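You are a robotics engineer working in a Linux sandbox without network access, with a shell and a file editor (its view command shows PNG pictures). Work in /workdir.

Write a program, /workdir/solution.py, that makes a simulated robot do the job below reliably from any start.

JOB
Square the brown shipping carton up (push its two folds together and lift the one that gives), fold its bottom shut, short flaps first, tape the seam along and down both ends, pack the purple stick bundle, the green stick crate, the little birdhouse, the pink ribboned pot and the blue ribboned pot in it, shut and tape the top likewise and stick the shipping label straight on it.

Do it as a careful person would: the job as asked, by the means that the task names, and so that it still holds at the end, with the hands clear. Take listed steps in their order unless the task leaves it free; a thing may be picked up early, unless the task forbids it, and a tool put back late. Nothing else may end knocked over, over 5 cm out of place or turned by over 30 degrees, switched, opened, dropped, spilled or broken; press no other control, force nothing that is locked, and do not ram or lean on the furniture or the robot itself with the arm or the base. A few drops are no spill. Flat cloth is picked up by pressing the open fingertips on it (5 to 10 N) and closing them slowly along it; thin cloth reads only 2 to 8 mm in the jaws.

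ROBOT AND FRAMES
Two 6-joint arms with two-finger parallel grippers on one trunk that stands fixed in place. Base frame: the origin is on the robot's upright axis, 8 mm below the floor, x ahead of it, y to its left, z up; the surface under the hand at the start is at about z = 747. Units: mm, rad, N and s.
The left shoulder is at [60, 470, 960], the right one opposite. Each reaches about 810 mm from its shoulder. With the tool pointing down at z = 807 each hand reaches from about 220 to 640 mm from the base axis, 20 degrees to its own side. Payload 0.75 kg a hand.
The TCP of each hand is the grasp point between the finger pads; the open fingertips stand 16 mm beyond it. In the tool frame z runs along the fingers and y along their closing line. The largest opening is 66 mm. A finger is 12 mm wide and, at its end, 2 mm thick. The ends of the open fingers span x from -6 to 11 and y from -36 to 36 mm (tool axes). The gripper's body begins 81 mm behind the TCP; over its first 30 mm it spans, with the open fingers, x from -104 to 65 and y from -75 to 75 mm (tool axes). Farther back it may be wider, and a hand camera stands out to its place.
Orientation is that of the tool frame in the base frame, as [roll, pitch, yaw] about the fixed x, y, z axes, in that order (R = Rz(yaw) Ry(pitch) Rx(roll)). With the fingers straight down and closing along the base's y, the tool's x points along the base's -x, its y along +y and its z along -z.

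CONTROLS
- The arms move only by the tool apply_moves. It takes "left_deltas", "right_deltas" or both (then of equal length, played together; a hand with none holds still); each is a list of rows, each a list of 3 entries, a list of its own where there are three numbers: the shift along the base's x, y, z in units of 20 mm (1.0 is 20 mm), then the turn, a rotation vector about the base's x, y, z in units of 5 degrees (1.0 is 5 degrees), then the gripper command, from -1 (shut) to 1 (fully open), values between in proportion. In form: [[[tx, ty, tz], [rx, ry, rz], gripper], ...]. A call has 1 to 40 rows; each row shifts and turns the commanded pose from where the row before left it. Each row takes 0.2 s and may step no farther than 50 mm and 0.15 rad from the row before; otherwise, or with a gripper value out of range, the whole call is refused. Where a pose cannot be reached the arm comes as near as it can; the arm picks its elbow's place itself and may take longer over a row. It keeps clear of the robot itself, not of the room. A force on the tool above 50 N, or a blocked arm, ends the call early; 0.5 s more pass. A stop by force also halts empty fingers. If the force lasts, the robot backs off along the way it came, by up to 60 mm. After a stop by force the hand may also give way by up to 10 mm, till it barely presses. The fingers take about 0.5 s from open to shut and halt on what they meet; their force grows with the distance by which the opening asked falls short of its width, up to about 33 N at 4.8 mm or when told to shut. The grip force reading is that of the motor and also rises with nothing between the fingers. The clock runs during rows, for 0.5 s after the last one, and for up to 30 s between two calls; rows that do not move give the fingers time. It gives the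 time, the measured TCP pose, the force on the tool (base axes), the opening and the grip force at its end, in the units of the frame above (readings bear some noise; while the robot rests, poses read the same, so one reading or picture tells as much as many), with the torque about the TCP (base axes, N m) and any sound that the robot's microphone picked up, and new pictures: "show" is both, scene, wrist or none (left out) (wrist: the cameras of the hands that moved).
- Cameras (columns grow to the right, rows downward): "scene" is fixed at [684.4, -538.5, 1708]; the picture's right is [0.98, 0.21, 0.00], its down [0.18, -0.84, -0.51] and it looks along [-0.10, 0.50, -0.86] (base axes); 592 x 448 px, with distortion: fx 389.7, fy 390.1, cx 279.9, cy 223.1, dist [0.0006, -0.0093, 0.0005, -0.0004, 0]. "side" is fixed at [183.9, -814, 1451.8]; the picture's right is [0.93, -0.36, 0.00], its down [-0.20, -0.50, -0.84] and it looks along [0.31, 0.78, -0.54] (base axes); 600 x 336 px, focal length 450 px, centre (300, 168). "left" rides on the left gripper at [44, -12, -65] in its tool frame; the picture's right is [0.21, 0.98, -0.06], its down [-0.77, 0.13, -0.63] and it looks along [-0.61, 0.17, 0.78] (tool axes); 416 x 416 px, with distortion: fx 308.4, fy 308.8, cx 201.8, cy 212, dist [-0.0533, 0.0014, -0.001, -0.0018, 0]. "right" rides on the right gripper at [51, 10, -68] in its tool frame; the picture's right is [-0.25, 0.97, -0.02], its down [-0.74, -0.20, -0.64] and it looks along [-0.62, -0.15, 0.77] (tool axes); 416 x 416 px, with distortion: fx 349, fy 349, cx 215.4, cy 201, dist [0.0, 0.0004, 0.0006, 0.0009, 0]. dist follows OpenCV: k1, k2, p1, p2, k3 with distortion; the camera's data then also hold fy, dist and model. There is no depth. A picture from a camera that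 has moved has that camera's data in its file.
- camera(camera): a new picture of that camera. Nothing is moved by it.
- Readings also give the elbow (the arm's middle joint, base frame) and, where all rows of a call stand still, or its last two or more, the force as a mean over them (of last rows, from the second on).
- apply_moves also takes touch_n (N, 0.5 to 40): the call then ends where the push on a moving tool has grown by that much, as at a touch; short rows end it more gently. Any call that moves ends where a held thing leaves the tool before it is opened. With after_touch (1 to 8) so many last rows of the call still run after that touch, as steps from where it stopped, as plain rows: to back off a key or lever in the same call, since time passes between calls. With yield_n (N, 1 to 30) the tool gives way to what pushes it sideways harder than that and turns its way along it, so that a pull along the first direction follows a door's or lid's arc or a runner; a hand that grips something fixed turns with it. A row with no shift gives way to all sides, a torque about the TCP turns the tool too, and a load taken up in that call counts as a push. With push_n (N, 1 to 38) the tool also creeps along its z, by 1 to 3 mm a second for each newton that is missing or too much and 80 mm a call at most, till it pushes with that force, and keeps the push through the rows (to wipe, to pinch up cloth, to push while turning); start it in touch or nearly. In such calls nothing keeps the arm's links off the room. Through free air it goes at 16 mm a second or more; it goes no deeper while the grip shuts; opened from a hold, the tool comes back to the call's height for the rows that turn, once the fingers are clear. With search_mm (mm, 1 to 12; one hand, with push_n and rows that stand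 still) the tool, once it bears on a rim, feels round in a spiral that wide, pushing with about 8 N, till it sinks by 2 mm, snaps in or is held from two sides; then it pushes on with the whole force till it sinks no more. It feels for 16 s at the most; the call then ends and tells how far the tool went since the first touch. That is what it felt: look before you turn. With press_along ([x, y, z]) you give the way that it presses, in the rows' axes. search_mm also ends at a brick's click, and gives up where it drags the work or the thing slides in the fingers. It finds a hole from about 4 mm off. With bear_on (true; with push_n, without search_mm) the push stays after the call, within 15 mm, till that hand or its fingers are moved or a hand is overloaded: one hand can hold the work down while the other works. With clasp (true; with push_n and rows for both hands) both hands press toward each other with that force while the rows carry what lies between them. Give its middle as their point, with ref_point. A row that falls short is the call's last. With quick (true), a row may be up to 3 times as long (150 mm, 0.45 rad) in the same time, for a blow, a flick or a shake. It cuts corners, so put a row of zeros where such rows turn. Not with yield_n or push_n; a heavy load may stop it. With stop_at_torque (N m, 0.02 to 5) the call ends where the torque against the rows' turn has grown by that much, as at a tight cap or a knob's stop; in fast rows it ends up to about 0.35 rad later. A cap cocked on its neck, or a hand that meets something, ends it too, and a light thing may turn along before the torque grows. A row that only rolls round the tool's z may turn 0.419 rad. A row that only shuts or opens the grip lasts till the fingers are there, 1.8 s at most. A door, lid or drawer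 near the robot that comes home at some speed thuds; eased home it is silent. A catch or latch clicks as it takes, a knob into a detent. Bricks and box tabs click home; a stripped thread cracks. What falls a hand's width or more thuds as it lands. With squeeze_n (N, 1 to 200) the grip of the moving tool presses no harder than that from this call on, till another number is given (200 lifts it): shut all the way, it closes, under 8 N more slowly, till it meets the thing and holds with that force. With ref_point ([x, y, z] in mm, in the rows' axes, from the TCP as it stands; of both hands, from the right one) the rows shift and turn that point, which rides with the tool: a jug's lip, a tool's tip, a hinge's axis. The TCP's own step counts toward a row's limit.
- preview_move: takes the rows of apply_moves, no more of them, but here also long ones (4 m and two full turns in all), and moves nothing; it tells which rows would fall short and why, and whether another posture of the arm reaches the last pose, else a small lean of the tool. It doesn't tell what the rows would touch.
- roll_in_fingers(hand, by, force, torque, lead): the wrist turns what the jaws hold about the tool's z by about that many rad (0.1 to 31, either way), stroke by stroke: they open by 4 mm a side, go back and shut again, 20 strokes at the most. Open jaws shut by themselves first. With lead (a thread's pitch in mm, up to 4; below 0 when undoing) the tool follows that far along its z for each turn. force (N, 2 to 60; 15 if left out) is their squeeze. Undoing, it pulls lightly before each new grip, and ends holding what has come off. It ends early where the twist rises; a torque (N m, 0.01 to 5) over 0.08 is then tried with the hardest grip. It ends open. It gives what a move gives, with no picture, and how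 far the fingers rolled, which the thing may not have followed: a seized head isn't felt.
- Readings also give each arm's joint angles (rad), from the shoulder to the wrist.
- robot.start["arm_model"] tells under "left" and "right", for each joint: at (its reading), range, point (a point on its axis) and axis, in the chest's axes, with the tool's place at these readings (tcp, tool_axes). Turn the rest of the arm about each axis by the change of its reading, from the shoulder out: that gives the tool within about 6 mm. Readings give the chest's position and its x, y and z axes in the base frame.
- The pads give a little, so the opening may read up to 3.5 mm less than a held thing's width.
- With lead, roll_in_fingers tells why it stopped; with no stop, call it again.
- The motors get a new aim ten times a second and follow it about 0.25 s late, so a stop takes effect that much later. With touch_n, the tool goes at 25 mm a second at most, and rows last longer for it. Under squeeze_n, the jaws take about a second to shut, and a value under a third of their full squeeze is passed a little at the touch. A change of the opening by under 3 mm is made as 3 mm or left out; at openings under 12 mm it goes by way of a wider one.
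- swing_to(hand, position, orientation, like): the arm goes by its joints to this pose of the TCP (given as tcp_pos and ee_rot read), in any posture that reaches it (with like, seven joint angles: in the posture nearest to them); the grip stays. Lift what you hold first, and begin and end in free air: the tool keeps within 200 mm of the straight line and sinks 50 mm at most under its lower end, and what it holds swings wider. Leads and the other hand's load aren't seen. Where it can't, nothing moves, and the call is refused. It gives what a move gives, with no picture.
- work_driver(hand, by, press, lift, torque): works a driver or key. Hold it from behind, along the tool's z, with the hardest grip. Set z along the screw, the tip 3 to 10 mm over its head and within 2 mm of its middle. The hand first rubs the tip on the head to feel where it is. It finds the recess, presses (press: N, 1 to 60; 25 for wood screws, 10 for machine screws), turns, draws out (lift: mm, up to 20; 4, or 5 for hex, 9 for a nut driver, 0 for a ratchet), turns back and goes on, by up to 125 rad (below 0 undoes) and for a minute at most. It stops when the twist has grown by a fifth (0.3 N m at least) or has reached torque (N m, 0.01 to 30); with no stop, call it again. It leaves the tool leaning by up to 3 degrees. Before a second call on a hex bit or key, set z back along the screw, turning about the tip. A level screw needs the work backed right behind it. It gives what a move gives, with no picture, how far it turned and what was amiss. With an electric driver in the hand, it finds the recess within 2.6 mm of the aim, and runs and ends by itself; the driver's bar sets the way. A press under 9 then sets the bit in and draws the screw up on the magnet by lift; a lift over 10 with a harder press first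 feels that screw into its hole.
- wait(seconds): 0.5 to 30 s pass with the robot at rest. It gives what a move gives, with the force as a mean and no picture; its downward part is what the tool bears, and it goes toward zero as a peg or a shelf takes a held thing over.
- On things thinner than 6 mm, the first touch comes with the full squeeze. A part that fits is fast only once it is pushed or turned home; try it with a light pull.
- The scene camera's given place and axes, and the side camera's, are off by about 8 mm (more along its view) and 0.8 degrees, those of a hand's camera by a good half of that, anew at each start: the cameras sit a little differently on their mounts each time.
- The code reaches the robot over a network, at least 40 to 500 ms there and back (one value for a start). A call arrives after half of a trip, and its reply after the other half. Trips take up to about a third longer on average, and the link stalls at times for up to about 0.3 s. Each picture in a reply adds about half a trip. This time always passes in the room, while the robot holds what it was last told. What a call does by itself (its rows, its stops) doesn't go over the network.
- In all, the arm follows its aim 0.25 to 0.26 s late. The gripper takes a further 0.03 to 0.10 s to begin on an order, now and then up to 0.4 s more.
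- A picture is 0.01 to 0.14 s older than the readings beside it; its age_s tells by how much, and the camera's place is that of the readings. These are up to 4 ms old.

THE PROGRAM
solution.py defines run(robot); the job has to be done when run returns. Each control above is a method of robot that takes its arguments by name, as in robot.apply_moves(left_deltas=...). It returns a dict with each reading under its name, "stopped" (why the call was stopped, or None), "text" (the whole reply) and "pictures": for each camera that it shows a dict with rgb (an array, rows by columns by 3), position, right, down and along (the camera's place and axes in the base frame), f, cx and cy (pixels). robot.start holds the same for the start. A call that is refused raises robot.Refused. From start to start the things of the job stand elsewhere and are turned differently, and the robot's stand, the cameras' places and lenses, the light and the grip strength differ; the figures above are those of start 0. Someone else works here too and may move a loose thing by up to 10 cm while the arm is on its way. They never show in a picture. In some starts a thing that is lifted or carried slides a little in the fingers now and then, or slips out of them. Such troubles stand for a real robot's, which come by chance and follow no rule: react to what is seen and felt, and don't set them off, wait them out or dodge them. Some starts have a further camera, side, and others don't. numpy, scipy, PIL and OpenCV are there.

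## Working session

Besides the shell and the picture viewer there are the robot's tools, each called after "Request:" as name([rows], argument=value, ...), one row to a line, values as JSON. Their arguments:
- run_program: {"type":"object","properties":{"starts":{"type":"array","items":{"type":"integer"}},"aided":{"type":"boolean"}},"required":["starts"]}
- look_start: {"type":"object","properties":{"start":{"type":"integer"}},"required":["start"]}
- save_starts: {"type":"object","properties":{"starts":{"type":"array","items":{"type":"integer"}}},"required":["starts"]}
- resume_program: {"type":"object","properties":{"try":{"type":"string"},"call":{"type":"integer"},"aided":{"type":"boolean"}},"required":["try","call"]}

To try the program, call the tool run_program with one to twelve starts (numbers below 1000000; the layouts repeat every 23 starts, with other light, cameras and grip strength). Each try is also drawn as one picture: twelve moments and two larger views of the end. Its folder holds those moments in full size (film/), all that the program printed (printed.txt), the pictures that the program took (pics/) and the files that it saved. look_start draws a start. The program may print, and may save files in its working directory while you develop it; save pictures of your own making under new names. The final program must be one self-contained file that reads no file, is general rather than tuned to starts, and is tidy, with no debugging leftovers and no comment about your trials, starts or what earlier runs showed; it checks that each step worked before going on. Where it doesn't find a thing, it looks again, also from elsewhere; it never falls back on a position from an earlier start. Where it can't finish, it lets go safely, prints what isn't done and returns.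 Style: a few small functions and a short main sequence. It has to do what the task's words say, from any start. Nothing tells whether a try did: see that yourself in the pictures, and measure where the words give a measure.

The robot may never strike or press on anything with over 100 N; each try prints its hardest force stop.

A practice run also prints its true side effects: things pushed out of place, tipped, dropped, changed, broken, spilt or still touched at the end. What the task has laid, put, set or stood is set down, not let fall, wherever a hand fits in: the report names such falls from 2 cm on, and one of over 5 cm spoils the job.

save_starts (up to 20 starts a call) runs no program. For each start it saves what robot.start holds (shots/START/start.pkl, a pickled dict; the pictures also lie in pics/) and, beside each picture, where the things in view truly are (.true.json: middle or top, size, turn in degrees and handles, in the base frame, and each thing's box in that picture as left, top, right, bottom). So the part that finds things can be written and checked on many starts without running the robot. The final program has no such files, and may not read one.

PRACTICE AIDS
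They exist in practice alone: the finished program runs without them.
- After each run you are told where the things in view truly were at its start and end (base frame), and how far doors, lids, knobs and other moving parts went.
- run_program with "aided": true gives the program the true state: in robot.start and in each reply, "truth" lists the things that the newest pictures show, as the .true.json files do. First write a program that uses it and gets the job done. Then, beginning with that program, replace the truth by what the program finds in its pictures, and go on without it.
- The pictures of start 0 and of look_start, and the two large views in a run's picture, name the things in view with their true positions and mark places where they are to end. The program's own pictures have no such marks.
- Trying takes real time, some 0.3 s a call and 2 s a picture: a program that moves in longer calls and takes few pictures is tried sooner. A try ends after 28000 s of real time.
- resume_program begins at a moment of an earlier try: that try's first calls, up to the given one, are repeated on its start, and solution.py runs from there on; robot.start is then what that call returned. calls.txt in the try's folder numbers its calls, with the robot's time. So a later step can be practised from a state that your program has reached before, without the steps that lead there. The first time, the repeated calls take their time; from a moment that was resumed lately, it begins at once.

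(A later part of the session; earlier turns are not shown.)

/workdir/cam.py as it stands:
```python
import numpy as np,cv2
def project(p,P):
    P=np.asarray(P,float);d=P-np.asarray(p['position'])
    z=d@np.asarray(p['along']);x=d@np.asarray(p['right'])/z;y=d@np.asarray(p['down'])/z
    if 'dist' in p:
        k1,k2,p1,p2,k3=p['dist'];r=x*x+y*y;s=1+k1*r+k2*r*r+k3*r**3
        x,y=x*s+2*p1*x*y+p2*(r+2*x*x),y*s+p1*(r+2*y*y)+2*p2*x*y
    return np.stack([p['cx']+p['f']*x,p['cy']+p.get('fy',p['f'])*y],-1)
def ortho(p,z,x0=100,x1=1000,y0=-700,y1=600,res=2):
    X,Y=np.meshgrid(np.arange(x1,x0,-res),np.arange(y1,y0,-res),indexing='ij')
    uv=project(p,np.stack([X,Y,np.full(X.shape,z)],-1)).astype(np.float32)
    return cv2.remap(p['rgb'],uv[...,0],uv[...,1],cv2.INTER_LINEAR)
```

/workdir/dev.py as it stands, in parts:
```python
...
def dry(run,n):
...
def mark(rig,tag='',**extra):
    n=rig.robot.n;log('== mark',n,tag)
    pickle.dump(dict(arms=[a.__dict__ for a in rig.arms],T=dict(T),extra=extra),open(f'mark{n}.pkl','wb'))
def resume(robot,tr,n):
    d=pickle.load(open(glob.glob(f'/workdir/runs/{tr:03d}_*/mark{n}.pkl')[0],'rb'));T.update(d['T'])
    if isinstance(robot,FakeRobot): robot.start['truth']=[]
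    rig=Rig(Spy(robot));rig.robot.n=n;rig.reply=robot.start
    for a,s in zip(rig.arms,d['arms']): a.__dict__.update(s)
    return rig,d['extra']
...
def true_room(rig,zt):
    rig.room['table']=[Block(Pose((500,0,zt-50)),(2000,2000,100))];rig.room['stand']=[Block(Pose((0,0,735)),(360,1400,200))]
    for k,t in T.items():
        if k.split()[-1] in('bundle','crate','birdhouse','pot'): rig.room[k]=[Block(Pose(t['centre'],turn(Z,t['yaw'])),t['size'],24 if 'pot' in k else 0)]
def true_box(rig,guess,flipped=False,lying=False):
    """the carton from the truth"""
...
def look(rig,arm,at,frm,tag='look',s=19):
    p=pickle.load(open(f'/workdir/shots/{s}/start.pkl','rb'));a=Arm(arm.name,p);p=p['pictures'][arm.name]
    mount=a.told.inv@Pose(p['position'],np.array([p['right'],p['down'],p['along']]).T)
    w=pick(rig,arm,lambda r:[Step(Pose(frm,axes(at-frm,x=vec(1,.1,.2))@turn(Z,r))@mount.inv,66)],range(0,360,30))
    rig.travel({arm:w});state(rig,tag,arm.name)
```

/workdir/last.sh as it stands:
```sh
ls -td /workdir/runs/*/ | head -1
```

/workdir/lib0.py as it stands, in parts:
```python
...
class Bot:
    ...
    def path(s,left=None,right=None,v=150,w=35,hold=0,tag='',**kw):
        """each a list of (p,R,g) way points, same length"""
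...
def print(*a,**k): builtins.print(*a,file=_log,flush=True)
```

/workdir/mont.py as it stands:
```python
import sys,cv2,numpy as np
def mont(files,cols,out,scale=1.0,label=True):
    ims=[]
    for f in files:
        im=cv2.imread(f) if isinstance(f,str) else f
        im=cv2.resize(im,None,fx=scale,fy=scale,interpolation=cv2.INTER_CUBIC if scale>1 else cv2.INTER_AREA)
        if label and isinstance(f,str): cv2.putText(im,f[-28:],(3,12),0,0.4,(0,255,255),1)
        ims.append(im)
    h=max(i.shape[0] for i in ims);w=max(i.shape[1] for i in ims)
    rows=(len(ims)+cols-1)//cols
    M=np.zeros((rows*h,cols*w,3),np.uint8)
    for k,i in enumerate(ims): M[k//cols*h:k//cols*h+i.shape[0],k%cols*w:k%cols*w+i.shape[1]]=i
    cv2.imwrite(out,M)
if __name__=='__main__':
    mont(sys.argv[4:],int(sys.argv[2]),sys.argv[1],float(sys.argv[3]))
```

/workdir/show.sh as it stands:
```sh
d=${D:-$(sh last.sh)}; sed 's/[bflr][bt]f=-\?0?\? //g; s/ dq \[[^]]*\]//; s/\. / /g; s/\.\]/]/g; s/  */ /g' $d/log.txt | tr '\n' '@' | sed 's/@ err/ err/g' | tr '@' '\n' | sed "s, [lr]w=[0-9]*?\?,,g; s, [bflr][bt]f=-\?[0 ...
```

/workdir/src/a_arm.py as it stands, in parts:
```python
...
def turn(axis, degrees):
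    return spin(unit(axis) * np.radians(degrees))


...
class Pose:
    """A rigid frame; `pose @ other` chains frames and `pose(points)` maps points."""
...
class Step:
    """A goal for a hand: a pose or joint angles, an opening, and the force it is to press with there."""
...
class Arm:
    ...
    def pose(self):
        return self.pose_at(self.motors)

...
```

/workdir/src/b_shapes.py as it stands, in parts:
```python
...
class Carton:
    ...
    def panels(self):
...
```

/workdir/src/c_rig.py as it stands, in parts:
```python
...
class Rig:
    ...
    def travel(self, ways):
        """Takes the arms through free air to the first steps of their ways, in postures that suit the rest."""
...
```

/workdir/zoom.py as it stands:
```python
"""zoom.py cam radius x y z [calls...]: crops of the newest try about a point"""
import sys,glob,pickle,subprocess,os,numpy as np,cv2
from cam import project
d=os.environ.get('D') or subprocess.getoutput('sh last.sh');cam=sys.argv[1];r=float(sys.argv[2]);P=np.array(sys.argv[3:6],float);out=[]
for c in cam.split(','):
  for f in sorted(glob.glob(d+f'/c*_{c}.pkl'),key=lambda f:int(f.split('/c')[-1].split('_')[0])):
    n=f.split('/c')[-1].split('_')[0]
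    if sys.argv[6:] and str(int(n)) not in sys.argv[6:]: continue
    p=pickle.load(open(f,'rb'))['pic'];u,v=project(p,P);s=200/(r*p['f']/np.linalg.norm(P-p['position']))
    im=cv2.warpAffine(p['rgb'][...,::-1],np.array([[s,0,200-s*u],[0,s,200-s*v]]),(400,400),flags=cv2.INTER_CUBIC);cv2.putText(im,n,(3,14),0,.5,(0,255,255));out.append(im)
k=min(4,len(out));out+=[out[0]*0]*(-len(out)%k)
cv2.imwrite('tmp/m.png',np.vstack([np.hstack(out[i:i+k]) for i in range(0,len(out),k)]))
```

Request:
resume_program(try="053_start19", call=202, aided=true)

```text
start 19: the program ran to its end; ended at 211 s after 66 calls; force stops 0; side effects: pc carton back bottom is still touched; pc gun is still touched; picture: runs/054_start19/film.png
truly, at the start (base frame, mm): brown shipping carton middle [426.0, 81.0, 737.0], turned -95.0 degrees; purple stick bundle middle [285.0, 307.0, 747.0], turned -72.0 degrees; brown shipping carton inside top [381.0, 85.0, 824.0], turned -95.0 degrees; green stick crate middle [371.0, 316.0, 751.0], turned -141.0 degrees; little birdhouse middle [620.0, -34.0, 766.0], turned -118.0 degrees; pink ribboned pot middle [599.0, 199.0, 766.0], turned 133.0 degrees; blue ribboned pot middle [535.0, 296.0, 766.0], turned -168.0 degrees; shipping label middle [673.0, -326.0, 811.0], turned -99.0 degrees; brown shipping carton back wall middle [411.0, -88.0, 747.0], turned to 178.0 degrees (shut 90.0, open 0.0); brown shipping carton back bottom flap middle [318.0, -80.0, 747.0], turned to 0.0 degrees (shut 90.0, open 0.0); brown shipping carton back top flap middle [505.0, -96.0, 747.0], turned to 0.0 degrees (shut 90.0, open 0.0); red tape gun middle [426.0, -342.0, 764.0], turned 0.0 degrees; brown shipping carton front bottom flap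 middle [332.0, 89.0, 737.0], turned to 0.0 degrees (shut 90.0, open 0.0); brown shipping carton front top flap middle [519.0, 74.0, 737.0], turned to 0.0 degrees (shut 90.0, open 0.0); brown shipping carton left wall middle [428.0, 116.0, 744.0], turned to 2.0 degrees (shut 90.0, open 0.0); brown shipping carton left bottom flap middle [339.0, 124.0, 744.0], turned to 0.0 degrees (shut 90.0, open 0.0)
truly, at the end (base frame, mm): brown shipping carton middle [359.0, -117.0, 872.0], turned -44.0 degrees; purple stick bundle middle [285.0, 307.0, 747.0], turned -72.0 degrees; brown shipping carton inside top [419.0, -54.0, 916.0], turned -44.0 degrees; green stick crate middle [371.0, 316.0, 751.0], turned -141.0 degrees; pink ribboned pot middle [599.0, 199.0, 766.0], turned 133.0 degrees; blue ribboned pot middle [535.0, 296.0, 766.0], turned -168.0 degrees; shipping label middle [673.0, -326.0, 811.0], turned -99.0 degrees; brown shipping carton left bottom flap middle [362.0, -1.0, 919.0], turned to 90.0 degrees (shut 90.0, open 0.0); red tape gun middle [284.0, 75.0, 1010.0], turned -49.0 degrees; brown shipping carton back bottom flap middle [450.0, -24.0, 922.0], turned to 90.3 degrees (shut 90.0, open 0.0); brown shipping carton back wall middle [480.0, 7.0, 872.0], turned to 90.8 degrees (shut 90.0, open 0.0); brown shipping carton left wall middle [331.0, 30.0, 872.0], turned to 89.2 degrees (shut 90.0, open 0.0); brown shipping carton front bottom flap middle [389.0, -85.0, 922.0], turned to 90.2 degrees (shut 90.0, open 0.0); brown shipping carton right bottom flap middle [477.0, -109.0, 919.0], turned to 90.0 degrees (shut 90.0, open 0.0); brown shipping carton left top flap middle [331.0, 30.0, 782.0], turned to -0.7 degrees (shut 90.0, open 0.0); brown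 shipping carton back top flap middle [480.0, 7.0, 778.0], turned to 0.3 degrees (shut 90.0, open 0.0)
truly, parts that move: brown shipping carton back wall turns from 90 (shut) to 0 (open) degrees: 178 at the start, 90.8 to 178 on the way, 90.8 at the end; brown shipping carton back bottom flap turns from 90 (shut) to 0 (open) degrees: 0 at the start, 0 to 90.3 on the way, 90.3 at the end; brown shipping carton back top flap turns from 90 (shut) to 0 (open) degrees: 0 at the start, -0.4 to 0.5 on the way, 0.3 at the end; brown shipping carton front bottom flap turns from 90 (shut) to 0 (open) degrees: 0 at the start, 0 to 90.3 on the way, 90.2 at the end; brown shipping carton front top flap turns from 90 (shut) to 0 (open) degrees: 0 at the start, 0 to 0.4 on the way, 0.4 at the end; brown shipping carton left wall turns from 90 (shut) to 0 (open) degrees: 2 at the start, 2 to 89.2 on the way, 89.2 at the end; brown shipping carton left bottom flap turns from 90 (shut) to 0 (open) degrees: 0 at the start, 0 to 90 on the way, 90 at the end; brown shipping carton right bottom flap turns from 90 (shut) to 0 (open) degrees: 90 at the start, 90 to 90 on the way, 90 at the end
```

```bash
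cd /workdir && sh show.sh | sed 's/ [lr]bf=90?\?//g; s/bbf=90 fbf=90//'
```

```text
## 205 (-138, -48, -30, (3, 0)) [342, -106, 872] -46.0 90  bw=91 err [-5 -1 4] [ 1 -1 -5] [66.0, 21.8]
 roller [ -1.2 -139.7 -54.1]
## 208 (-138, -25, -30, (3, 3)) [342, -106, 872] -46.0 90  bw=91 err [-5 -1 4] [ 1 -0 2] [66.0, 21.8]
 roller [ 1.2 -139.1 -22.8]
## 211 (-138, 0, -30, (3, 3)) [342, -106, 872] -46.0 90  bw=91 err [-5 -1 4] [1 0 3] [66.0, 21.8]
 roller [ 2 -138.7 2.6]
 ~ 212 heard: rip
## 214 (-138, 24, -30, (0, 2)) [342, -106, 872] -46.0 90  bw=91 err [-5 -1 4] [-1 4 1] [66.0, 21.8]
 roller [ 1.2 -132.5 26.4]
## 217 (-118, 24, -30, (1, 1)) [342, -106, 872] -46.0 90  bw=91 err [-5 -1 4] [-1 2 -2] [66.0, 21.8]
 roller [ -0.4 -114.4 23.8]
## 220 (-116, 15, -28, (1, -6)) [342, -106, 872] -46.0 90  bw=91 err [-5 -1 4] [-2 -0 -1] [66.0, 21.8]
 roller [ -1.2 -112 16.7]
 ~ 221 heard: rip, rip
## 223 (-90, 15, -15, (3, -7)) [342, -106, 872] -46.0 90  bw=91 err [-5 -1 4] [-4 3 -2] [66.0, 21.8]
 roller [ -2.5 -79.3 16.2]
 ~ 224 heard: rip, rip
## 226 (-50, 15, 0, (3, -7)) [342, -106, 872] -46.0 90  bw=91 err [-5 -1 4] [-5 1 1] [66.0, 21.8]
 roller [ -4.5 -40 17.1]
 ~ 227 heard: rip, rip
## 229 (15, 15, 0, (3, -7)) [342, -106, 872] -46.0 90  bw=91 err [-5 -1 4] [-4 2 1] [66.0, 21.8]
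 roller [-1.6 25 17 ]
 gun True centre [ 3.5 -1.8 1.7] dip -0 swing -0
== mark 230 
## 233 aside [343, -106, 872] -46.0 90  bw=91 err [-4 -4 3] [-4 3 0] [66.0, 21.8]
== mark 233 
 ~ 234 heard: rip, rip
## 236 (70, 15, 15, (3, -7)) [343, -106, 872] -46.0 90  bw=91 err [-4 -4 3] [-4 2 2] [66.0, 21.8]
 roller [ 0.1 77.1 17.1]
 ~ 237 heard: rip, rip
## 239 (116, 15, 35, (3, -6)) [344, -107, 872] -45.0 90  bw=91 err [-4 -4 3] [-9 5 -5] [66.0, 21.8]
 roller [ -3.7 134.8 6.5]
## 242 (130, 15, 40, (2, 0)) [344, -107, 872] -45.0 90  bw=91 err [-4 -4 3] [-5 2 -3] [66.0, 21.8]
 roller [ -2.4 140.2 9.2]
## 245 (145, 12, 42, (2, 0)) [344, -107, 872] -45.0 90  bw=91 err [-4 -4 3] [-5 2 -4] [66.0, 21.8]
 roller [ -2.1 155 5.4]
## 248 (145, -10, 42, (0, -2)) [344, -107, 872] -45.0 90  bw=91 err [-4 -4 3] [ -5 2 -10] [66.0, 21.8]
 roller [ -4 152 -21.6]
## 251 (136, -12, 42, (-3, -2)) [344, -107, 872] -45.0 90  bw=91 err [-4 -4 3] [ 3 0 -13] [66.0, 21.8]
 roller [ -2.1 135.9 -26.5]
 ~ 252 heard: snap, rip, snap
## 254 (136, -30, 42, (-3, -3)) [345, -106, 872] -45.0 90  bw=91 err [-4 -4 3] [-1 0 4] [66.0, 21.8]
 roller [ 1.7 136.7 -25.9]
## 257 (136, -55, 42, (-3, -3)) [345, -106, 872] -45.0 90  bw=91 err [-4 -4 3] [ 2 -0 -5] [66.0, 21.8]
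 roller [ -0 135.6 -61.5]
 gun True centre [ 2.3 -0.2 2.6] dip 1 swing 0
== mark 258 
## 261 (136, -55, 30, (-3, -3)) [353, -112, 872] -44.0 90  bw=91 err [-4 -4 3] [-4 2 -5] [66.0, 21.8]
 roller [ -2.9 140.6 -60.5]
## 264 (140, -55, 20, (-3, -3)) [359, -117, 872] -44.0 90  bw=91 err [-4 -4 3] [-5 2 -1] [66.0, 21.8]
 roller [ -2.1 144.3 -55.8]
## 267 (170, -55, 20) [359, -117, 872] -44.0 90  bw=91 err [-4 -4 3] [-0 0 -4] [66.0, 21.8]
 roller [ -1.6 171.1 -59.3]
 gun True centre [ 2.4 -1 1.9] dip 1 swing -1
== mark 268 
```

```bash
cd /workdir && python3 zoom.py side,scene 120 335 25 920 241 242 250 251 253 254 266 267
```

```text
(no output)
```

View /workdir/tmp/m.png

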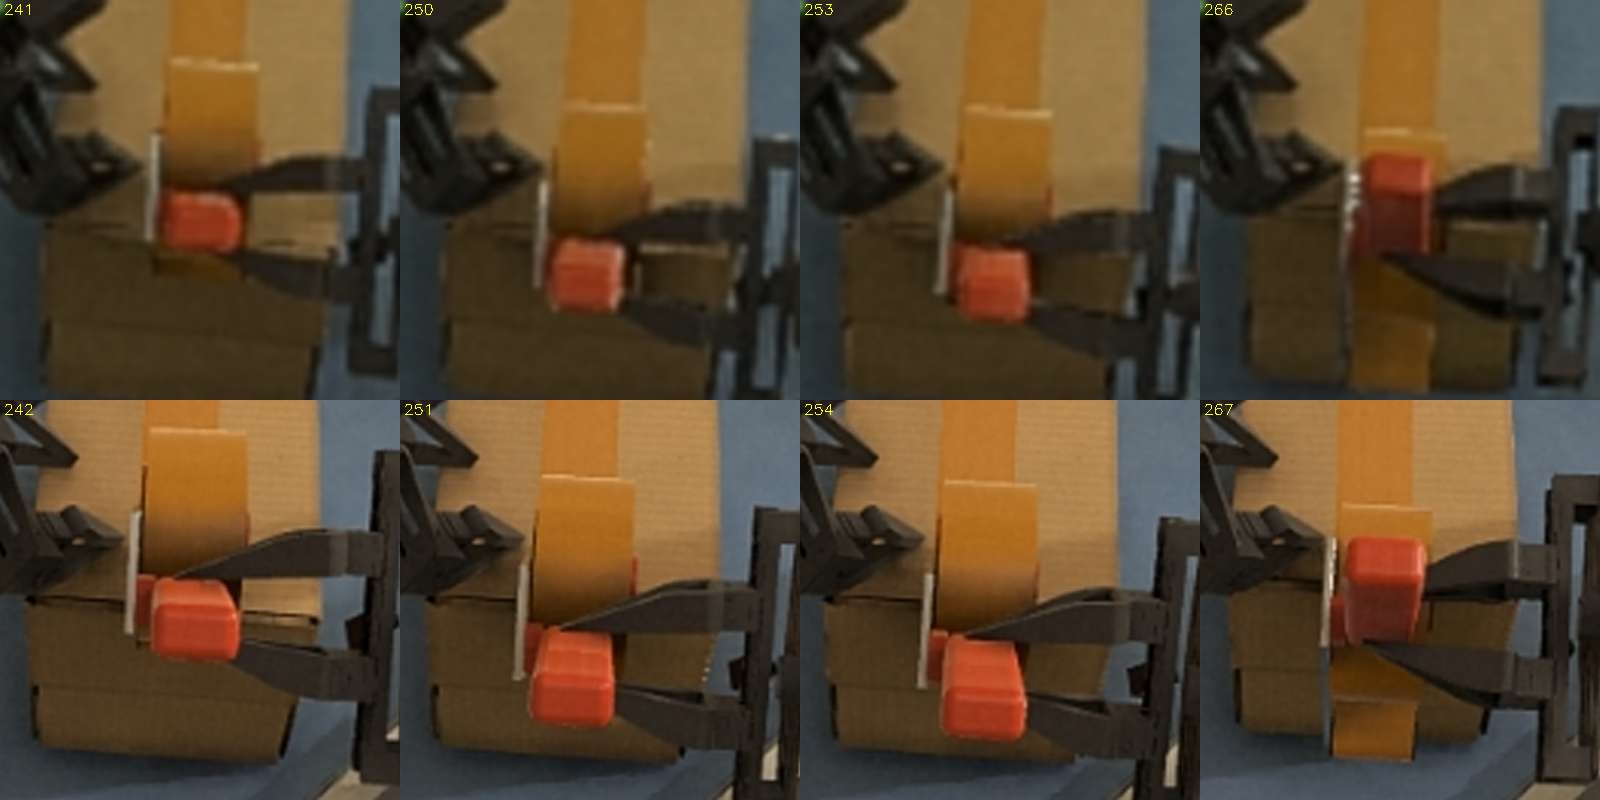

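```bash
cd /workdir && cp solution.py tmp/tape2.py; cat >> dev.py <<'E'
def inspect(rig,box,G,H):
    L,R=rig.arms
    rig.go(L,Step(L.goal),L.goal+vec(0,60,90));rig.go(R,R.goal+Z*110)
    w=[G@H+Z*200,G@H+Z*3,50,50,50,G@H+Z*90];rig.travel({R:w});rig.go(R,*w[1:]);R.load=NO_LOAD;R.contact=R.cargo=TIP
    B=box.pose@Pose(Z*LID)
    look(rig,R,B((0,-110,-20)),B((-50,-240,90)));look(rig,L,B((0,110,-20)),B((30,250,80)))
E
cat > solution.py <<'E'
import sys; sys.path.insert(0,'/workdir')
from dev import *
@halting
def run(robot):
    rig,e=resume(robot,54,268);L,R=rig.arms;zt=735;true_room(rig,zt);box,G,H=e['box'],e['G'],e['H'];rig.room['carton']=box.panels()
    inspect(rig,box,G,H);box=true_box(rig,box);mark(rig,box=box)
if __name__=='__main__': dry(run,19)
E
python3 solution.py | tail -4; cat > hands.sh <<'E'
d=${D:-$(sh last.sh)}; python3 mont.py tmp/m.png ${2:-4} 1 $(ls $d/pics/*_left.png $d/pics/*_right.png | grep -v /000_ | sort | tail -${1:-2})
E
```

```text
left [(25, (0,)), (24, (30,)), (24, (60,)), (23, (90,))]
## 277 look [359, -117, 872] -44.0 90 ? bbf=90? fbf=90? lbf=90? rbf=90? btf=0? ftf=0? ltf=-1? rtf=0? bw=91? lw=89? rw=89?
== mark 277 
```

Request:
resume_program(try="054_start19", call=268, aided=true)

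```text
start 19: the program ran to its end; ended at 242 s after 22 calls; force stops 0; side effects: none; picture: runs/055_start19/film.png
truly, at the start (base frame, mm): brown shipping carton middle [426.0, 81.0, 737.0], turned -95.0 degrees; purple stick bundle middle [285.0, 307.0, 747.0], turned -72.0 degrees; brown shipping carton inside top [381.0, 85.0, 824.0], turned -95.0 degrees; green stick crate middle [371.0, 316.0, 751.0], turned -141.0 degrees; little birdhouse middle [620.0, -34.0, 766.0], turned -118.0 degrees; pink ribboned pot middle [599.0, 199.0, 766.0], turned 133.0 degrees; blue ribboned pot middle [535.0, 296.0, 766.0], turned -168.0 degrees; shipping label middle [673.0, -326.0, 811.0], turned -99.0 degrees; brown shipping carton back wall middle [411.0, -88.0, 747.0], turned to 178.0 degrees (shut 90.0, open 0.0); brown shipping carton back bottom flap middle [318.0, -80.0, 747.0], turned to 0.0 degrees (shut 90.0, open 0.0); brown shipping carton back top flap middle [505.0, -96.0, 747.0], turned to 0.0 degrees (shut 90.0, open 0.0); red tape gun middle [426.0, -342.0, 764.0], turned 0.0 degrees; brown shipping carton front bottom flap middle [332.0, 89.0, 737.0], turned to 0.0 degrees (shut 90.0, open 0.0); brown shipping carton front top flap middle [519.0, 74.0, 737.0], turned to 0.0 degrees (shut 90.0, open 0.0); brown shipping carton left wall middle [428.0, 116.0, 744.0], turned to 2.0 degrees (shut 90.0, open 0.0); brown shipping carton left bottom flap middle [339.0, 124.0, 744.0], turned to 0.0 degrees (shut 90.0, open 0.0)
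truly, at the end (base frame, mm): brown shipping carton middle [359.0, -117.0, 872.0], turned -44.0 degrees; purple stick bundle middle [285.0, 307.0, 747.0], turned -72.0 degrees; brown shipping carton inside top [419.0, -54.0, 916.0], turned -44.0 degrees; green stick crate middle [371.0, 316.0, 751.0], turned -141.0 degrees; little birdhouse middle [620.0, -34.0, 766.0], turned -118.0 degrees; pink ribboned pot middle [599.0, 199.0, 766.0], turned 133.0 degrees; blue ribboned pot middle [535.0, 296.0, 766.0], turned -168.0 degrees; shipping label middle [673.0, -326.0, 811.0], turned -99.0 degrees; brown shipping carton left wall middle [331.0, 30.0, 872.0], turned to 89.2 degrees (shut 90.0, open 0.0); brown shipping carton left bottom flap middle [362.0, -1.0, 919.0], turned to 90.0 degrees (shut 90.0, open 0.0); label feeder middle [698.0, -330.0, 773.0], turned -99.0 degrees; brown shipping carton left top flap middle [331.0, 30.0, 782.0], turned to -0.7 degrees (shut 90.0, open 0.0); brown shipping carton back bottom flap middle [450.0, -24.0, 922.0], turned to 90.3 degrees (shut 90.0, open 0.0); brown shipping carton front bottom flap middle [389.0, -85.0, 922.0], turned to 90.2 degrees (shut 90.0, open 0.0); brown shipping carton right bottom flap middle [477.0, -109.0, 919.0], turned to 90.0 degrees (shut 90.0, open 0.0); red tape gun middle [431.0, -354.0, 764.0], turned -5.0 degrees
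truly, parts that move: brown shipping carton back wall turns from 90 (shut) to 0 (open) degrees: 178 at the start, 90.8 to 178 on the way, 90.8 at the end; brown shipping carton back bottom flap turns from 90 (shut) to 0 (open) degrees: 0 at the start, 0 to 90.3 on the way, 90.3 at the end; brown shipping carton back top flap turns from 90 (shut) to 0 (open) degrees: 0 at the start, 0 to 0 on the way, 0 at the end; brown shipping carton front bottom flap turns from 90 (shut) to 0 (open) degrees: 0 at the start, 0 to 90.3 on the way, 90.2 at the end; brown shipping carton front top flap turns from 90 (shut) to 0 (open) degrees: 0 at the start, -0.5 to 0 on the way, -0.5 at the end; brown shipping carton left wall turns from 90 (shut) to 0 (open) degrees: 2 at the start, 2 to 89.2 on the way, 89.2 at the end; brown shipping carton left bottom flap turns from 90 (shut) to 0 (open) degrees: 0 at the start, 0 to 90 on the way, 90 at the end; brown shipping carton right bottom flap turns from 90 (shut) to 0 (open) degrees: 90 at the start, 90 to 90 on the way, 90 at the end
```

```bash
cd /workdir && sh show.sh | sed 's/ [lr]bf=90?\?//g; s/bbf=90 fbf=90//'; sh hands.sh
```

```text
right [(24, (0,)), (23, (30,)), (23, (60,)), (24, (90,))]
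## 284 look [359, -117, 872] -44.0 90  bw=91
left [(25, (0,)), (24, (30,)), (24, (60,)), (23, (90,))]
## 288 look [359, -117, 872] -44.0 90  bw=91?
 box moved [13.9 -8.5 1.9] res 1.5 yaw 46 [419.5 -54.6 871 ] shear 1 [90.3 90 90.2 90 ]
== mark 290 
```

View /workdir/tmp/m.png

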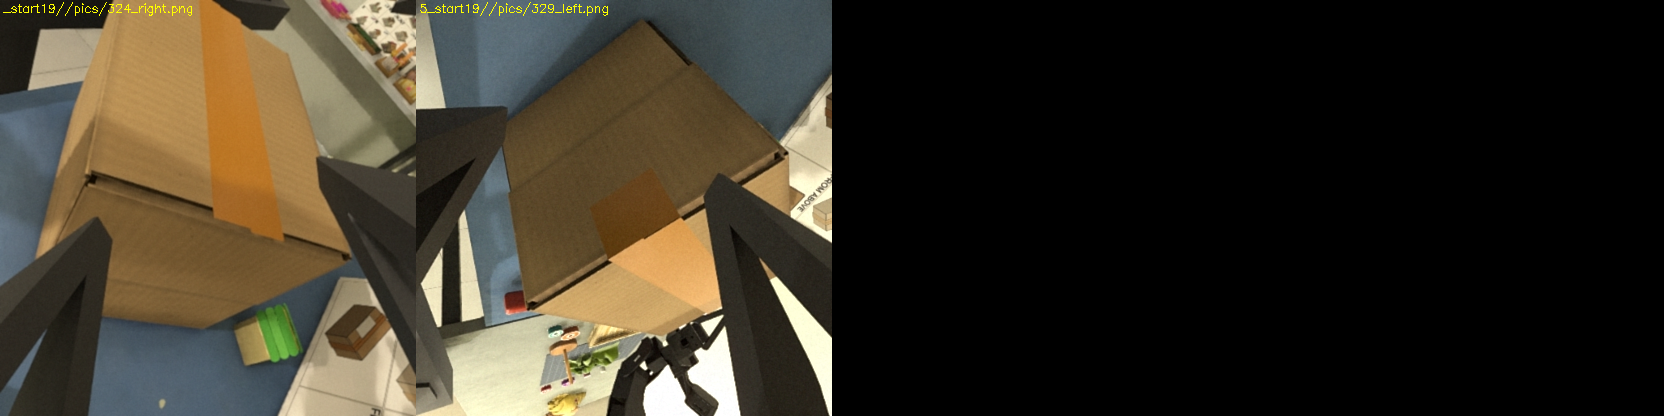

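```bash
cd /workdir && cat > jf.py <<'E'
import sys,glob,pickle,subprocess,os,numpy as np
from dev import *
d=os.environ.get('D') or subprocess.getoutput('sh last.sh');B=turn(Z,float(sys.argv[3]))
for f in sorted(glob.glob(d+'/c*_scene.pkl')):
    n=int(f.split('/c')[-1].split('_')[0])
    if int(sys.argv[1])<=n<=int(sys.argv[2]):
        r=pickle.load(open(f,'rb'))['read'];print(n,*[np.array(r[a+'_contact_force'])@B for a in('left','right')])
E
D=runs/053_start19 python3 jf.py 200 233 44; echo; D=runs/054_start19 python3 jf.py 200 270 44
```

```text
205 [-3.9 -2.8 31.2] [ 13.  -13.3 -11.9]
209 [-3.8 -1.9 30.7] [  1.4  -4.6 -15.2]
213 [-3.6 -2.5 30.6] [  0.7  -5.4 -15.7]
217 [-1.5 -2.6 28.8] [  2.1  -5.2 -15.4]
221 [-2.2 -9.9 32.8] [14.9 -9.2 -9.8]
225 [-3.2 -9.3 33.3] [ 14.9 -12.   -8.5]
229 [-3.5 -8.8 33.5] [15.8 -8.1 -8. ]
233 [-3.2 -8.7 33.5] [-13.9  -8.4  -3.6]

205 [-3.  -8.1 32.9] [ 14.1 -11.6 -10.9]
208 [-2.7 -8.  33.7] [  0.6  -5.3 -15.1]
211 [-1.8 -8.5 33.4] [  0.7  -5.  -13.9]
214 [-2.6 -7.1 32. ] [  1.6  -1.  -13.7]
217 [-2.8 -6.8 32.4] [15.  -8.4 -9.9]
220 [-3.2 -7.1 32.4] [12.6 -6.1 -0.4]
223 [-1.9 -6.5 33. ] [11.5 -5.7  1.6]
226 [-1.4 -7.  33.1] [ 5.4 -2.6  0.5]
229 [-2.5 -8.  32.7] [-10.3  -4.5   3.8]
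233 [-1.1 -3.1 23.8] [-7.3 -2.8  4.2]
236 [-0.2 -2.3 24. ] [-7.8 -6.5  6.3]
239 [-0.4 -3.2 25.4] [-8.7 -4.7 -1.8]
242 [-1.4 -3.1 25.1] [-12.2 -11.2  -3.4]
245 [-1.5 -2.9 25.9] [-10.6 -10.8  -3.3]
248 [-0.8 -2.1 25.9] [-1.6 -0.4  0.9]
251 [-1.1 -3.  25.7] [13.2 15.7 -8.2]
254 [-0.2 -2.6 25. ] [0.  5.7 7.9]
257 [-0.6 -2.2 24.1] [2.1 4.2 4.3]
261 [-0.8 -2.4 23.5] [11.3 15.1 -7.7]
264 [-1.6 -3.7 24.8] [ 9.8 15.1 -5.5]
267 [-0.6 -2.9 25.5] [-10.9  -9.5  -1.8]
```

```bash
cd /workdir && ls && wc -l src/*.py dev.py && cat src/a_arm.py src/b_shapes.py
```

```text
__pycache__
an1.py
an10.py
an11.py
an12.py
an13.py
an14.py
an2.py
an3.py
an4.py
an5.py
an6.py
an7.py
an8.py
an9.py
cam.py
dev.py
ex1.py
hands.sh
jf.py
jq.py
last.sh
lib0.py
log.txt
mont.py
pics
runs
shots
show.sh
solution.py
src
start0
tmp
zoom.py
  253 src/a_arm.py
   74 src/b_shapes.py
  125 src/c_rig.py
  102 src/f_square.py
   54 src/g_fold.py
   21 src/h_tape.py
  134 dev.py
  763 total
import re
from functools import lru_cache
from itertools import product

import cv2
import numpy as np
from scipy import ndimage
from scipy.optimize import least_squares
from scipy.spatial.transform import Rotation

X, Y, Z = np.eye(3)


class Trouble(Exception):
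    """A step could not be done."""


# ---------------------------------------------------------------- geometry

def vec(*values):
    return np.array(values, float)


def unit(v):
    return np.asarray(v, float) / np.linalg.norm(v)


def spin(rotvec):
    return cv2.Rodrigues(np.asarray(rotvec, float))[0]


def turn(axis, degrees):
    return spin(unit(axis) * np.radians(degrees))


def rotvec(matrix):
    return Rotation.from_matrix(matrix).as_rotvec()


def axes(z, x=None, y=None):
    """The rotation with this z axis whose x (or y) axis is nearest to the given one."""
    z = unit(z)
    x = unit(np.cross(y, z) if x is None else x - z * (x @ z))
    return np.stack([x, np.cross(z, x), z], 1)


class Pose:
    """A rigid frame; `pose @ other` chains frames and `pose(points)` maps points."""

    def __init__(self, p=(0, 0, 0), R=np.eye(3)):
        self.p, self.R = np.array(p, float), np.array(R, float)

    def __matmul__(self, other):
        return Pose(self(other.p), self.R @ other.R)

    def __call__(self, points):
        return np.asarray(points, float) @ self.R.T + self.p

    def __add__(self, shift):
        return Pose(self.p + shift, self.R)

    @property
    def inv(self):
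        return Pose(-self.p @ self.R, self.R.T)

    @property
    def yaw(self):
        return np.degrees(np.arctan2(self.R[1, 0], self.R[0, 0]))

    def toward(self, other, part):
        return Pose(self.p + (other.p - self.p) * part, spin(rotvec(other.R @ self.R.T) * part) @ self.R)


def placed(point, at, R):
    """The frame with rotation R whose own `point` lies `at` the given place."""
    return Pose(at - R @ point, R)


# ---------------------------------------------------------------- arms

UPPER_ARM, FOREARM, HAND, ELBOW_CRANK = 305.9, 300.0, 199.7, 0.1974
JOINT_MIN = vec(-3.054, -1.815, 0.21, -3.054, -1.832, -3.054)
JOINT_MAX = vec(3.054, 1.221, 3.106, 3.054, 2.199, 3.054)
JOINT_FRICTION = np.radians([0.24, 0.7, 0.55, 0.28, 0.33, 0.3])
JOINT_SAG = np.radians([0, 0.22, 0.1, 0.9, 0.4, 0])
JOINT_STIFFNESS = vec(150, 270, 270, 95, 95, 20)
OPEN, ROW_SECONDS = 66.0, 0.2
TIP, NO_LOAD = vec(0, 0, 16), (0.0, (0, 0, 0))


def forward(q):
    """The tool's pose and the elbow's place, from the shoulder."""
    waist = spin(Z * q[0])
    elbow = waist @ spin(Y * (q[1] + ELBOW_CRANK))[:, 2] * UPPER_ARM
    forearm = waist @ spin(Y * (q[1] + q[2]))
    R = forearm @ spin(Z * q[3]) @ spin(Y * q[4]) @ spin(Z * q[5])
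    return Pose(elbow + forearm[:, 2] * FOREARM + R[:, 2] * HAND, R), elbow


def inverse(pose):
    """The joint angles for a tool pose from the shoulder, with the wrist bent either way."""
    wrist = pose.p - pose.R[:, 2] * HAND
    bend = np.arccos(np.clip((wrist @ wrist - UPPER_ARM ** 2 - FOREARM ** 2) / (2 * UPPER_ARM * FOREARM), -1, 1))
    lift = np.arctan2(np.hypot(*wrist[:2]), wrist[2])
    lift -= np.arctan2(FOREARM * np.sin(bend), UPPER_ARM + FOREARM * np.cos(bend))
    waist = np.arctan2(wrist[1], wrist[0])
    M = (spin(Z * waist) @ spin(Y * (lift + bend))).T @ pose.R
    return [vec(waist, lift - ELBOW_CRANK, bend + ELBOW_CRANK, np.arctan2(s * M[1, 2], s * M[0, 2]),
                s * np.arccos(np.clip(M[2, 2], -1, 1)), np.arctan2(s * M[2, 1], -s * M[2, 0])) for s in (1, -1)]


def joint_margin(q):
    return min((q - JOINT_MIN).min(), (JOINT_MAX - q).min())


def slack(q):
    """How far the joints are from their limits and the arm from being stretched out."""
    return min(joint_margin(q) - 0.04, q[2] - 0.52)


def joint_torque(q, load, force, at):
    """N m on each joint from the arm's weight with a load (kg, place), and from a force at a point of the tool."""
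    tool, elbow = forward(q)
    wrist = tool.p - tool.R[:, 2] * HAND
    across, along = spin(Z * q[0])[:, 1], unit(wrist - elbow)
    points = np.array([Z * 0, Z * 0, elbow, wrist, wrist, wrist])
    hinges = np.array([Z, across, across, along, spin(along * q[3]) @ across, tool.R[:, 2]])
    masses = [(0.8, elbow * 0.7, 2), (0.74, elbow + (wrist - elbow) * 0.63, 3), (0.67, tool((-10, 0, -110)), 6),
              (load[0], tool(load[1]), 6)]
    levers = sum(kg * (place - points) * (np.arange(6) < carriers)[:, None] for kg, place, carriers in masses)
    weight = 9.81e-3 * (levers[:, 0] * hinges[:, 1] - levers[:, 1] * hinges[:, 0])
    return weight, 1e-3 * (np.cross(hinges, tool(at) - points) @ force)


class Step:
    """A goal for a hand: a pose or joint angles, an opening, and the force it is to press with there."""

    def __init__(self, to=None, grip=None, force=(0, 0, 0)):
        self.to, self.grip, self.force = to, grip, np.array(force, float)

    @classmethod
    def of(cls, goal):
        return goal if isinstance(goal, cls) else cls(grip=goal) if goal is None or np.isscalar(goal) else cls(goal)


class Arm:
    """One arm: its calibration, its aim, and the lead that its soft joints need."""

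    def __init__(self, name, reply):
        self.name, self.side = name, 1 if name == "left" else -1
        self.signs = vec(-self.side, 1, 1, -self.side, 1, -self.side)
        self.mount = vec(60, 470 * self.side, 960)
        self.offsets, self.shift = np.zeros(6), np.zeros(3)
        self.load, self.contact, self.cargo = NO_LOAD, TIP, TIP
        self.read(reply)
        self.grip = self.width
        self.restart()

    def read(self, reply):
        self.motors = np.array(reply[self.name + "_joint angles"])[[0, 1, 3, 4, 5, 6]] * self.signs
        self.told = Pose(reply[self.name + "_tcp_pos"],
                         Rotation.from_euler("xyz", reply[self.name + "_ee_rot"]).as_matrix())
        self.width = reply[self.name + "_grip_width"]

    def restart(self):
        """Takes the measured pose as the aim, as the robot does after a stop."""
        self.aim, self.sure = self.motors.copy(), False
        sag = 0.85 * JOINT_SAG * joint_torque(self.motors, NO_LOAD, Z * 0, TIP)[0]
        self.command = forward(self.motors - sag)[0] + self.mount
        self.drag, self.trim, self.force = np.zeros(6), np.zeros(6), np.zeros(3)

    @property
    def row(self):
        return self.aim, self.grip, self.force

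    def pose_at(self, motors):
        return forward(motors + self.offsets)[0] + (self.mount + self.shift)

    @property
    def pose(self):
        return self.pose_at(self.motors)

    @property
    def goal(self):
        return self.pose_at(self.aim)

    def postures(self, pose):
        return [q - self.offsets for q in inverse(pose + -(self.mount + self.shift))]

    def solve(self, pose, near):
        turns = [q + 2 * np.pi * np.round((near - q) / (2 * np.pi)) for q in self.postures(pose)]
        return min(turns, key=lambda q: np.abs(q - near).sum())

    def posture(self, way):
        """The least slack along a way, and the joint angles to begin it with."""
        poses = [step.to for step in map(Step.of, way) if step.to is not None]
        options = []
        for first in self.postures(poses[0]):
            q, least = first, slack(first)
            for a, b in zip(poses, poses[1:]):
                count = int(np.linalg.norm(a.R - b.R) / 0.3 + np.linalg.norm(a.p - b.p) / 60) + 1
                for part in np.arange(1, count + 1) / count:
                    q, before = self.solve(a.toward(b, part) if part < 1 else b, q), q
                    least = min(least, slack(q), 1.5 - abs(q[3] - before[3]))
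            options.append((min(least, 0.25) - 0.01 * abs(first[3]), first))
        return max(options, key=lambda option: option[0])

    def seconds(self, row, step, speed, rate):
        q, grip, force = row
        if step.to is None:
            return 0
        a, b = self.pose_at(q), step.to if isinstance(step.to, Pose) else self.pose_at(step.to)
        angle = np.linalg.norm(rotvec(b.R @ a.R.T) if isinstance(step.to, Pose) else step.to - q)
        return max(np.linalg.norm(b.p - a.p) / speed, np.degrees(angle) / rate, np.linalg.norm(step.force - force) / 20)

    def leg(self, row, step, count):
        """So many rows of (joint angles, opening, force) from this row to the step; poses in a straight line."""
        q, grip, force = row
        if step.to is None:
            return [(q, grip if step.grip is None else step.grip, force)] * count
        start, rows = self.pose_at(q), []
        for part in np.arange(1, count + 1) / count:
            if isinstance(step.to, Pose):
                q = self.solve(start.toward(step.to, part), q)
                if joint_margin(q) < -0.03 or q[2] < JOINT_MIN[2] + 0.02:
                    raise Trouble(f"the {self.name} arm cannot reach {np.round(step.to.p)}")
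            else:
                q = row[0] + (step.to - row[0]) * part
            opening = grip if step.grip is None else grip + (step.grip - grip) * part
            rows.append((q, opening, force + (step.force - force) * part))
        return rows

    def correct(self):
        """A joint that fell short gets more lead; one that went too far is led the other way."""
        miss = self.aim - self.motors
        way = np.sign(miss) * (np.abs(miss) > 0.0015)
        self.trim += miss * (way * self.drag > 0.7)
        self.drag = np.where(way, way, self.drag)

    def rows_to(self, q, grip, force):
        """The shift and turn of the command that bring the motors to q, against friction and gravity."""
        step = q - self.aim
        self.drag += (np.sign(step) - self.drag) * (1 - np.exp(-np.abs(step) / 0.005))
        self.trim *= np.exp(-np.abs(step).max() / 0.5)
        torque, push = joint_torque(q, self.load, force, self.contact)
        friction = JOINT_FRICTION + np.radians(0.08) * abs(torque[1]) * vec(0, 1, 0, 0, 0, 0)
        lead = self.drag * friction - JOINT_SAG * torque + push / JOINT_STIFFNESS + self.trim
        command = forward(np.clip(q + lead, JOINT_MIN + 0.02, JOINT_MAX - 0.02))[0] + self.mount
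        shift, twist = command.p - self.command.p, rotvec(command.R @ self.command.R.T)
        part = 1 / max(1, np.linalg.norm(shift) / 49, np.linalg.norm(twist) / 0.148)
        self.aim, self.command, self.grip, self.force = q, self.command.toward(command, part), grip, force
        return [(shift * part / 20).tolist(), (np.degrees(twist) * part / 5).tolist(),
                float(np.clip(2 * grip / OPEN - 1, -1, 1))]


# ---------------------------------------------------------------- shapes

DOWN = axes(-Z, -X)
CARD, HALF_WIDTH, HALF_LENGTH, RIM, FLAP_END = 3.5, 86.7, 121.7, 47.0, 136.0
LID = RIM + 1.5 * CARD
BACK, LEFT, FRONT, RIGHT = range(4)


class Block:
    """A box about the origin of a frame, its upright edges rounded by some radius."""

    def __init__(self, pose, size, radius=0):
        self.pose, self.half, self.radius = pose, np.array(size, float) / 2, radius

    def distance(self, points):
        d = np.abs((points - self.pose.p) @ self.pose.R) - self.half
        flat = d[..., :2] + self.radius
        flat = np.linalg.norm(np.maximum(flat, 0), axis=-1) + np.minimum(flat.max(-1), 0) - self.radius
        return np.hypot(np.maximum(flat, 0), np.maximum(d[..., 2], 0)) + np.minimum(np.maximum(flat, d[..., 2]), 0)


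def clearance(points, blocks):
    return min((block.distance(points).min() for block in blocks), default=np.inf)


def grid(xs, ys, zs):
    return np.stack(np.meshgrid(xs, ys, zs, indexing="ij"), -1).reshape(-1, 3).astype(float)


@lru_cache
def hand_points(opening):
    """Points on the fingers, their rail, both cameras and the wrist, in the tool frame."""
    parts = [grid((-18, 22), np.linspace(-76, 76, 7), (-81, -103)), grid((50, 65), (-18, 18), (-75, -95)),
             grid((-60, -85, -110), (-25, 0, 25), (-102, -143)), grid((-35, 0, 35), (-35, 0, 35), (-130, -165, -200))]
    for z in (16, 6, -6, -20, -34, -48, -65):
        half, thick = np.interp(z, (-48, 16), (27, 6)), np.interp(z, (-48, 16), (26, 3))
        parts += [grid((-half, 0, half), side * (opening / 2 + vec(0, thick)), (z,)) for side in (1, -1)]
    return np.vstack(parts)


class Carton:
    """The tube about its middle: x to the back wall, y to the left one, z to the upper flaps.

    Shear and flap angles are in degrees; a flap counts inward from the plane of its wall."""

    def __init__(self, pose, shear=0, upper=(0, 0, 0, 0), lower=(0, 0, 0, 0)):
        self.pose, self.shear, self.upper, self.lower = pose, shear, np.array(upper, float), np.array(lower, float)

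    def but(self, **changes):
        return Carton(**{**vars(self), **changes})

    def wall(self, side):
        """The middle of a wall, with x pointing out of the carton."""
        skew, R = turn(Z, -self.shear), turn(Z, 90 * side)
        if side in (BACK, FRONT):
            return self.pose @ Pose(skew @ R @ X * HALF_WIDTH, R)
        return self.pose @ Pose(R @ X * HALF_LENGTH, skew @ R)

    def flap(self, side, angle, end=1):
        """The middle of a flap's hinge, with z along the flap and x out of its outer face."""
        height = RIM + CARD * (side in (BACK, FRONT))
        return self.wall(side) @ Pose(Z * height * end, turn(X, 90 - 90 * end) @ turn(Y, -angle))

    def panels(self):
        blocks = []
        for side in range(4):
            width, hinge = (170, RIM) if side in (LEFT, RIGHT) else (240, RIM + CARD)
            blocks.append(Block(self.wall(side), (CARD, width, 2 * hinge)))
            for end, angles in ((1, self.upper), (-1, self.lower)):
                middle = self.flap(side, angles[side], end) @ Pose(Z * (FLAP_END - hinge) / 2)
                blocks.append(Block(middle, (CARD, width - 6, FLAP_END - hinge)))
        return blocks
```

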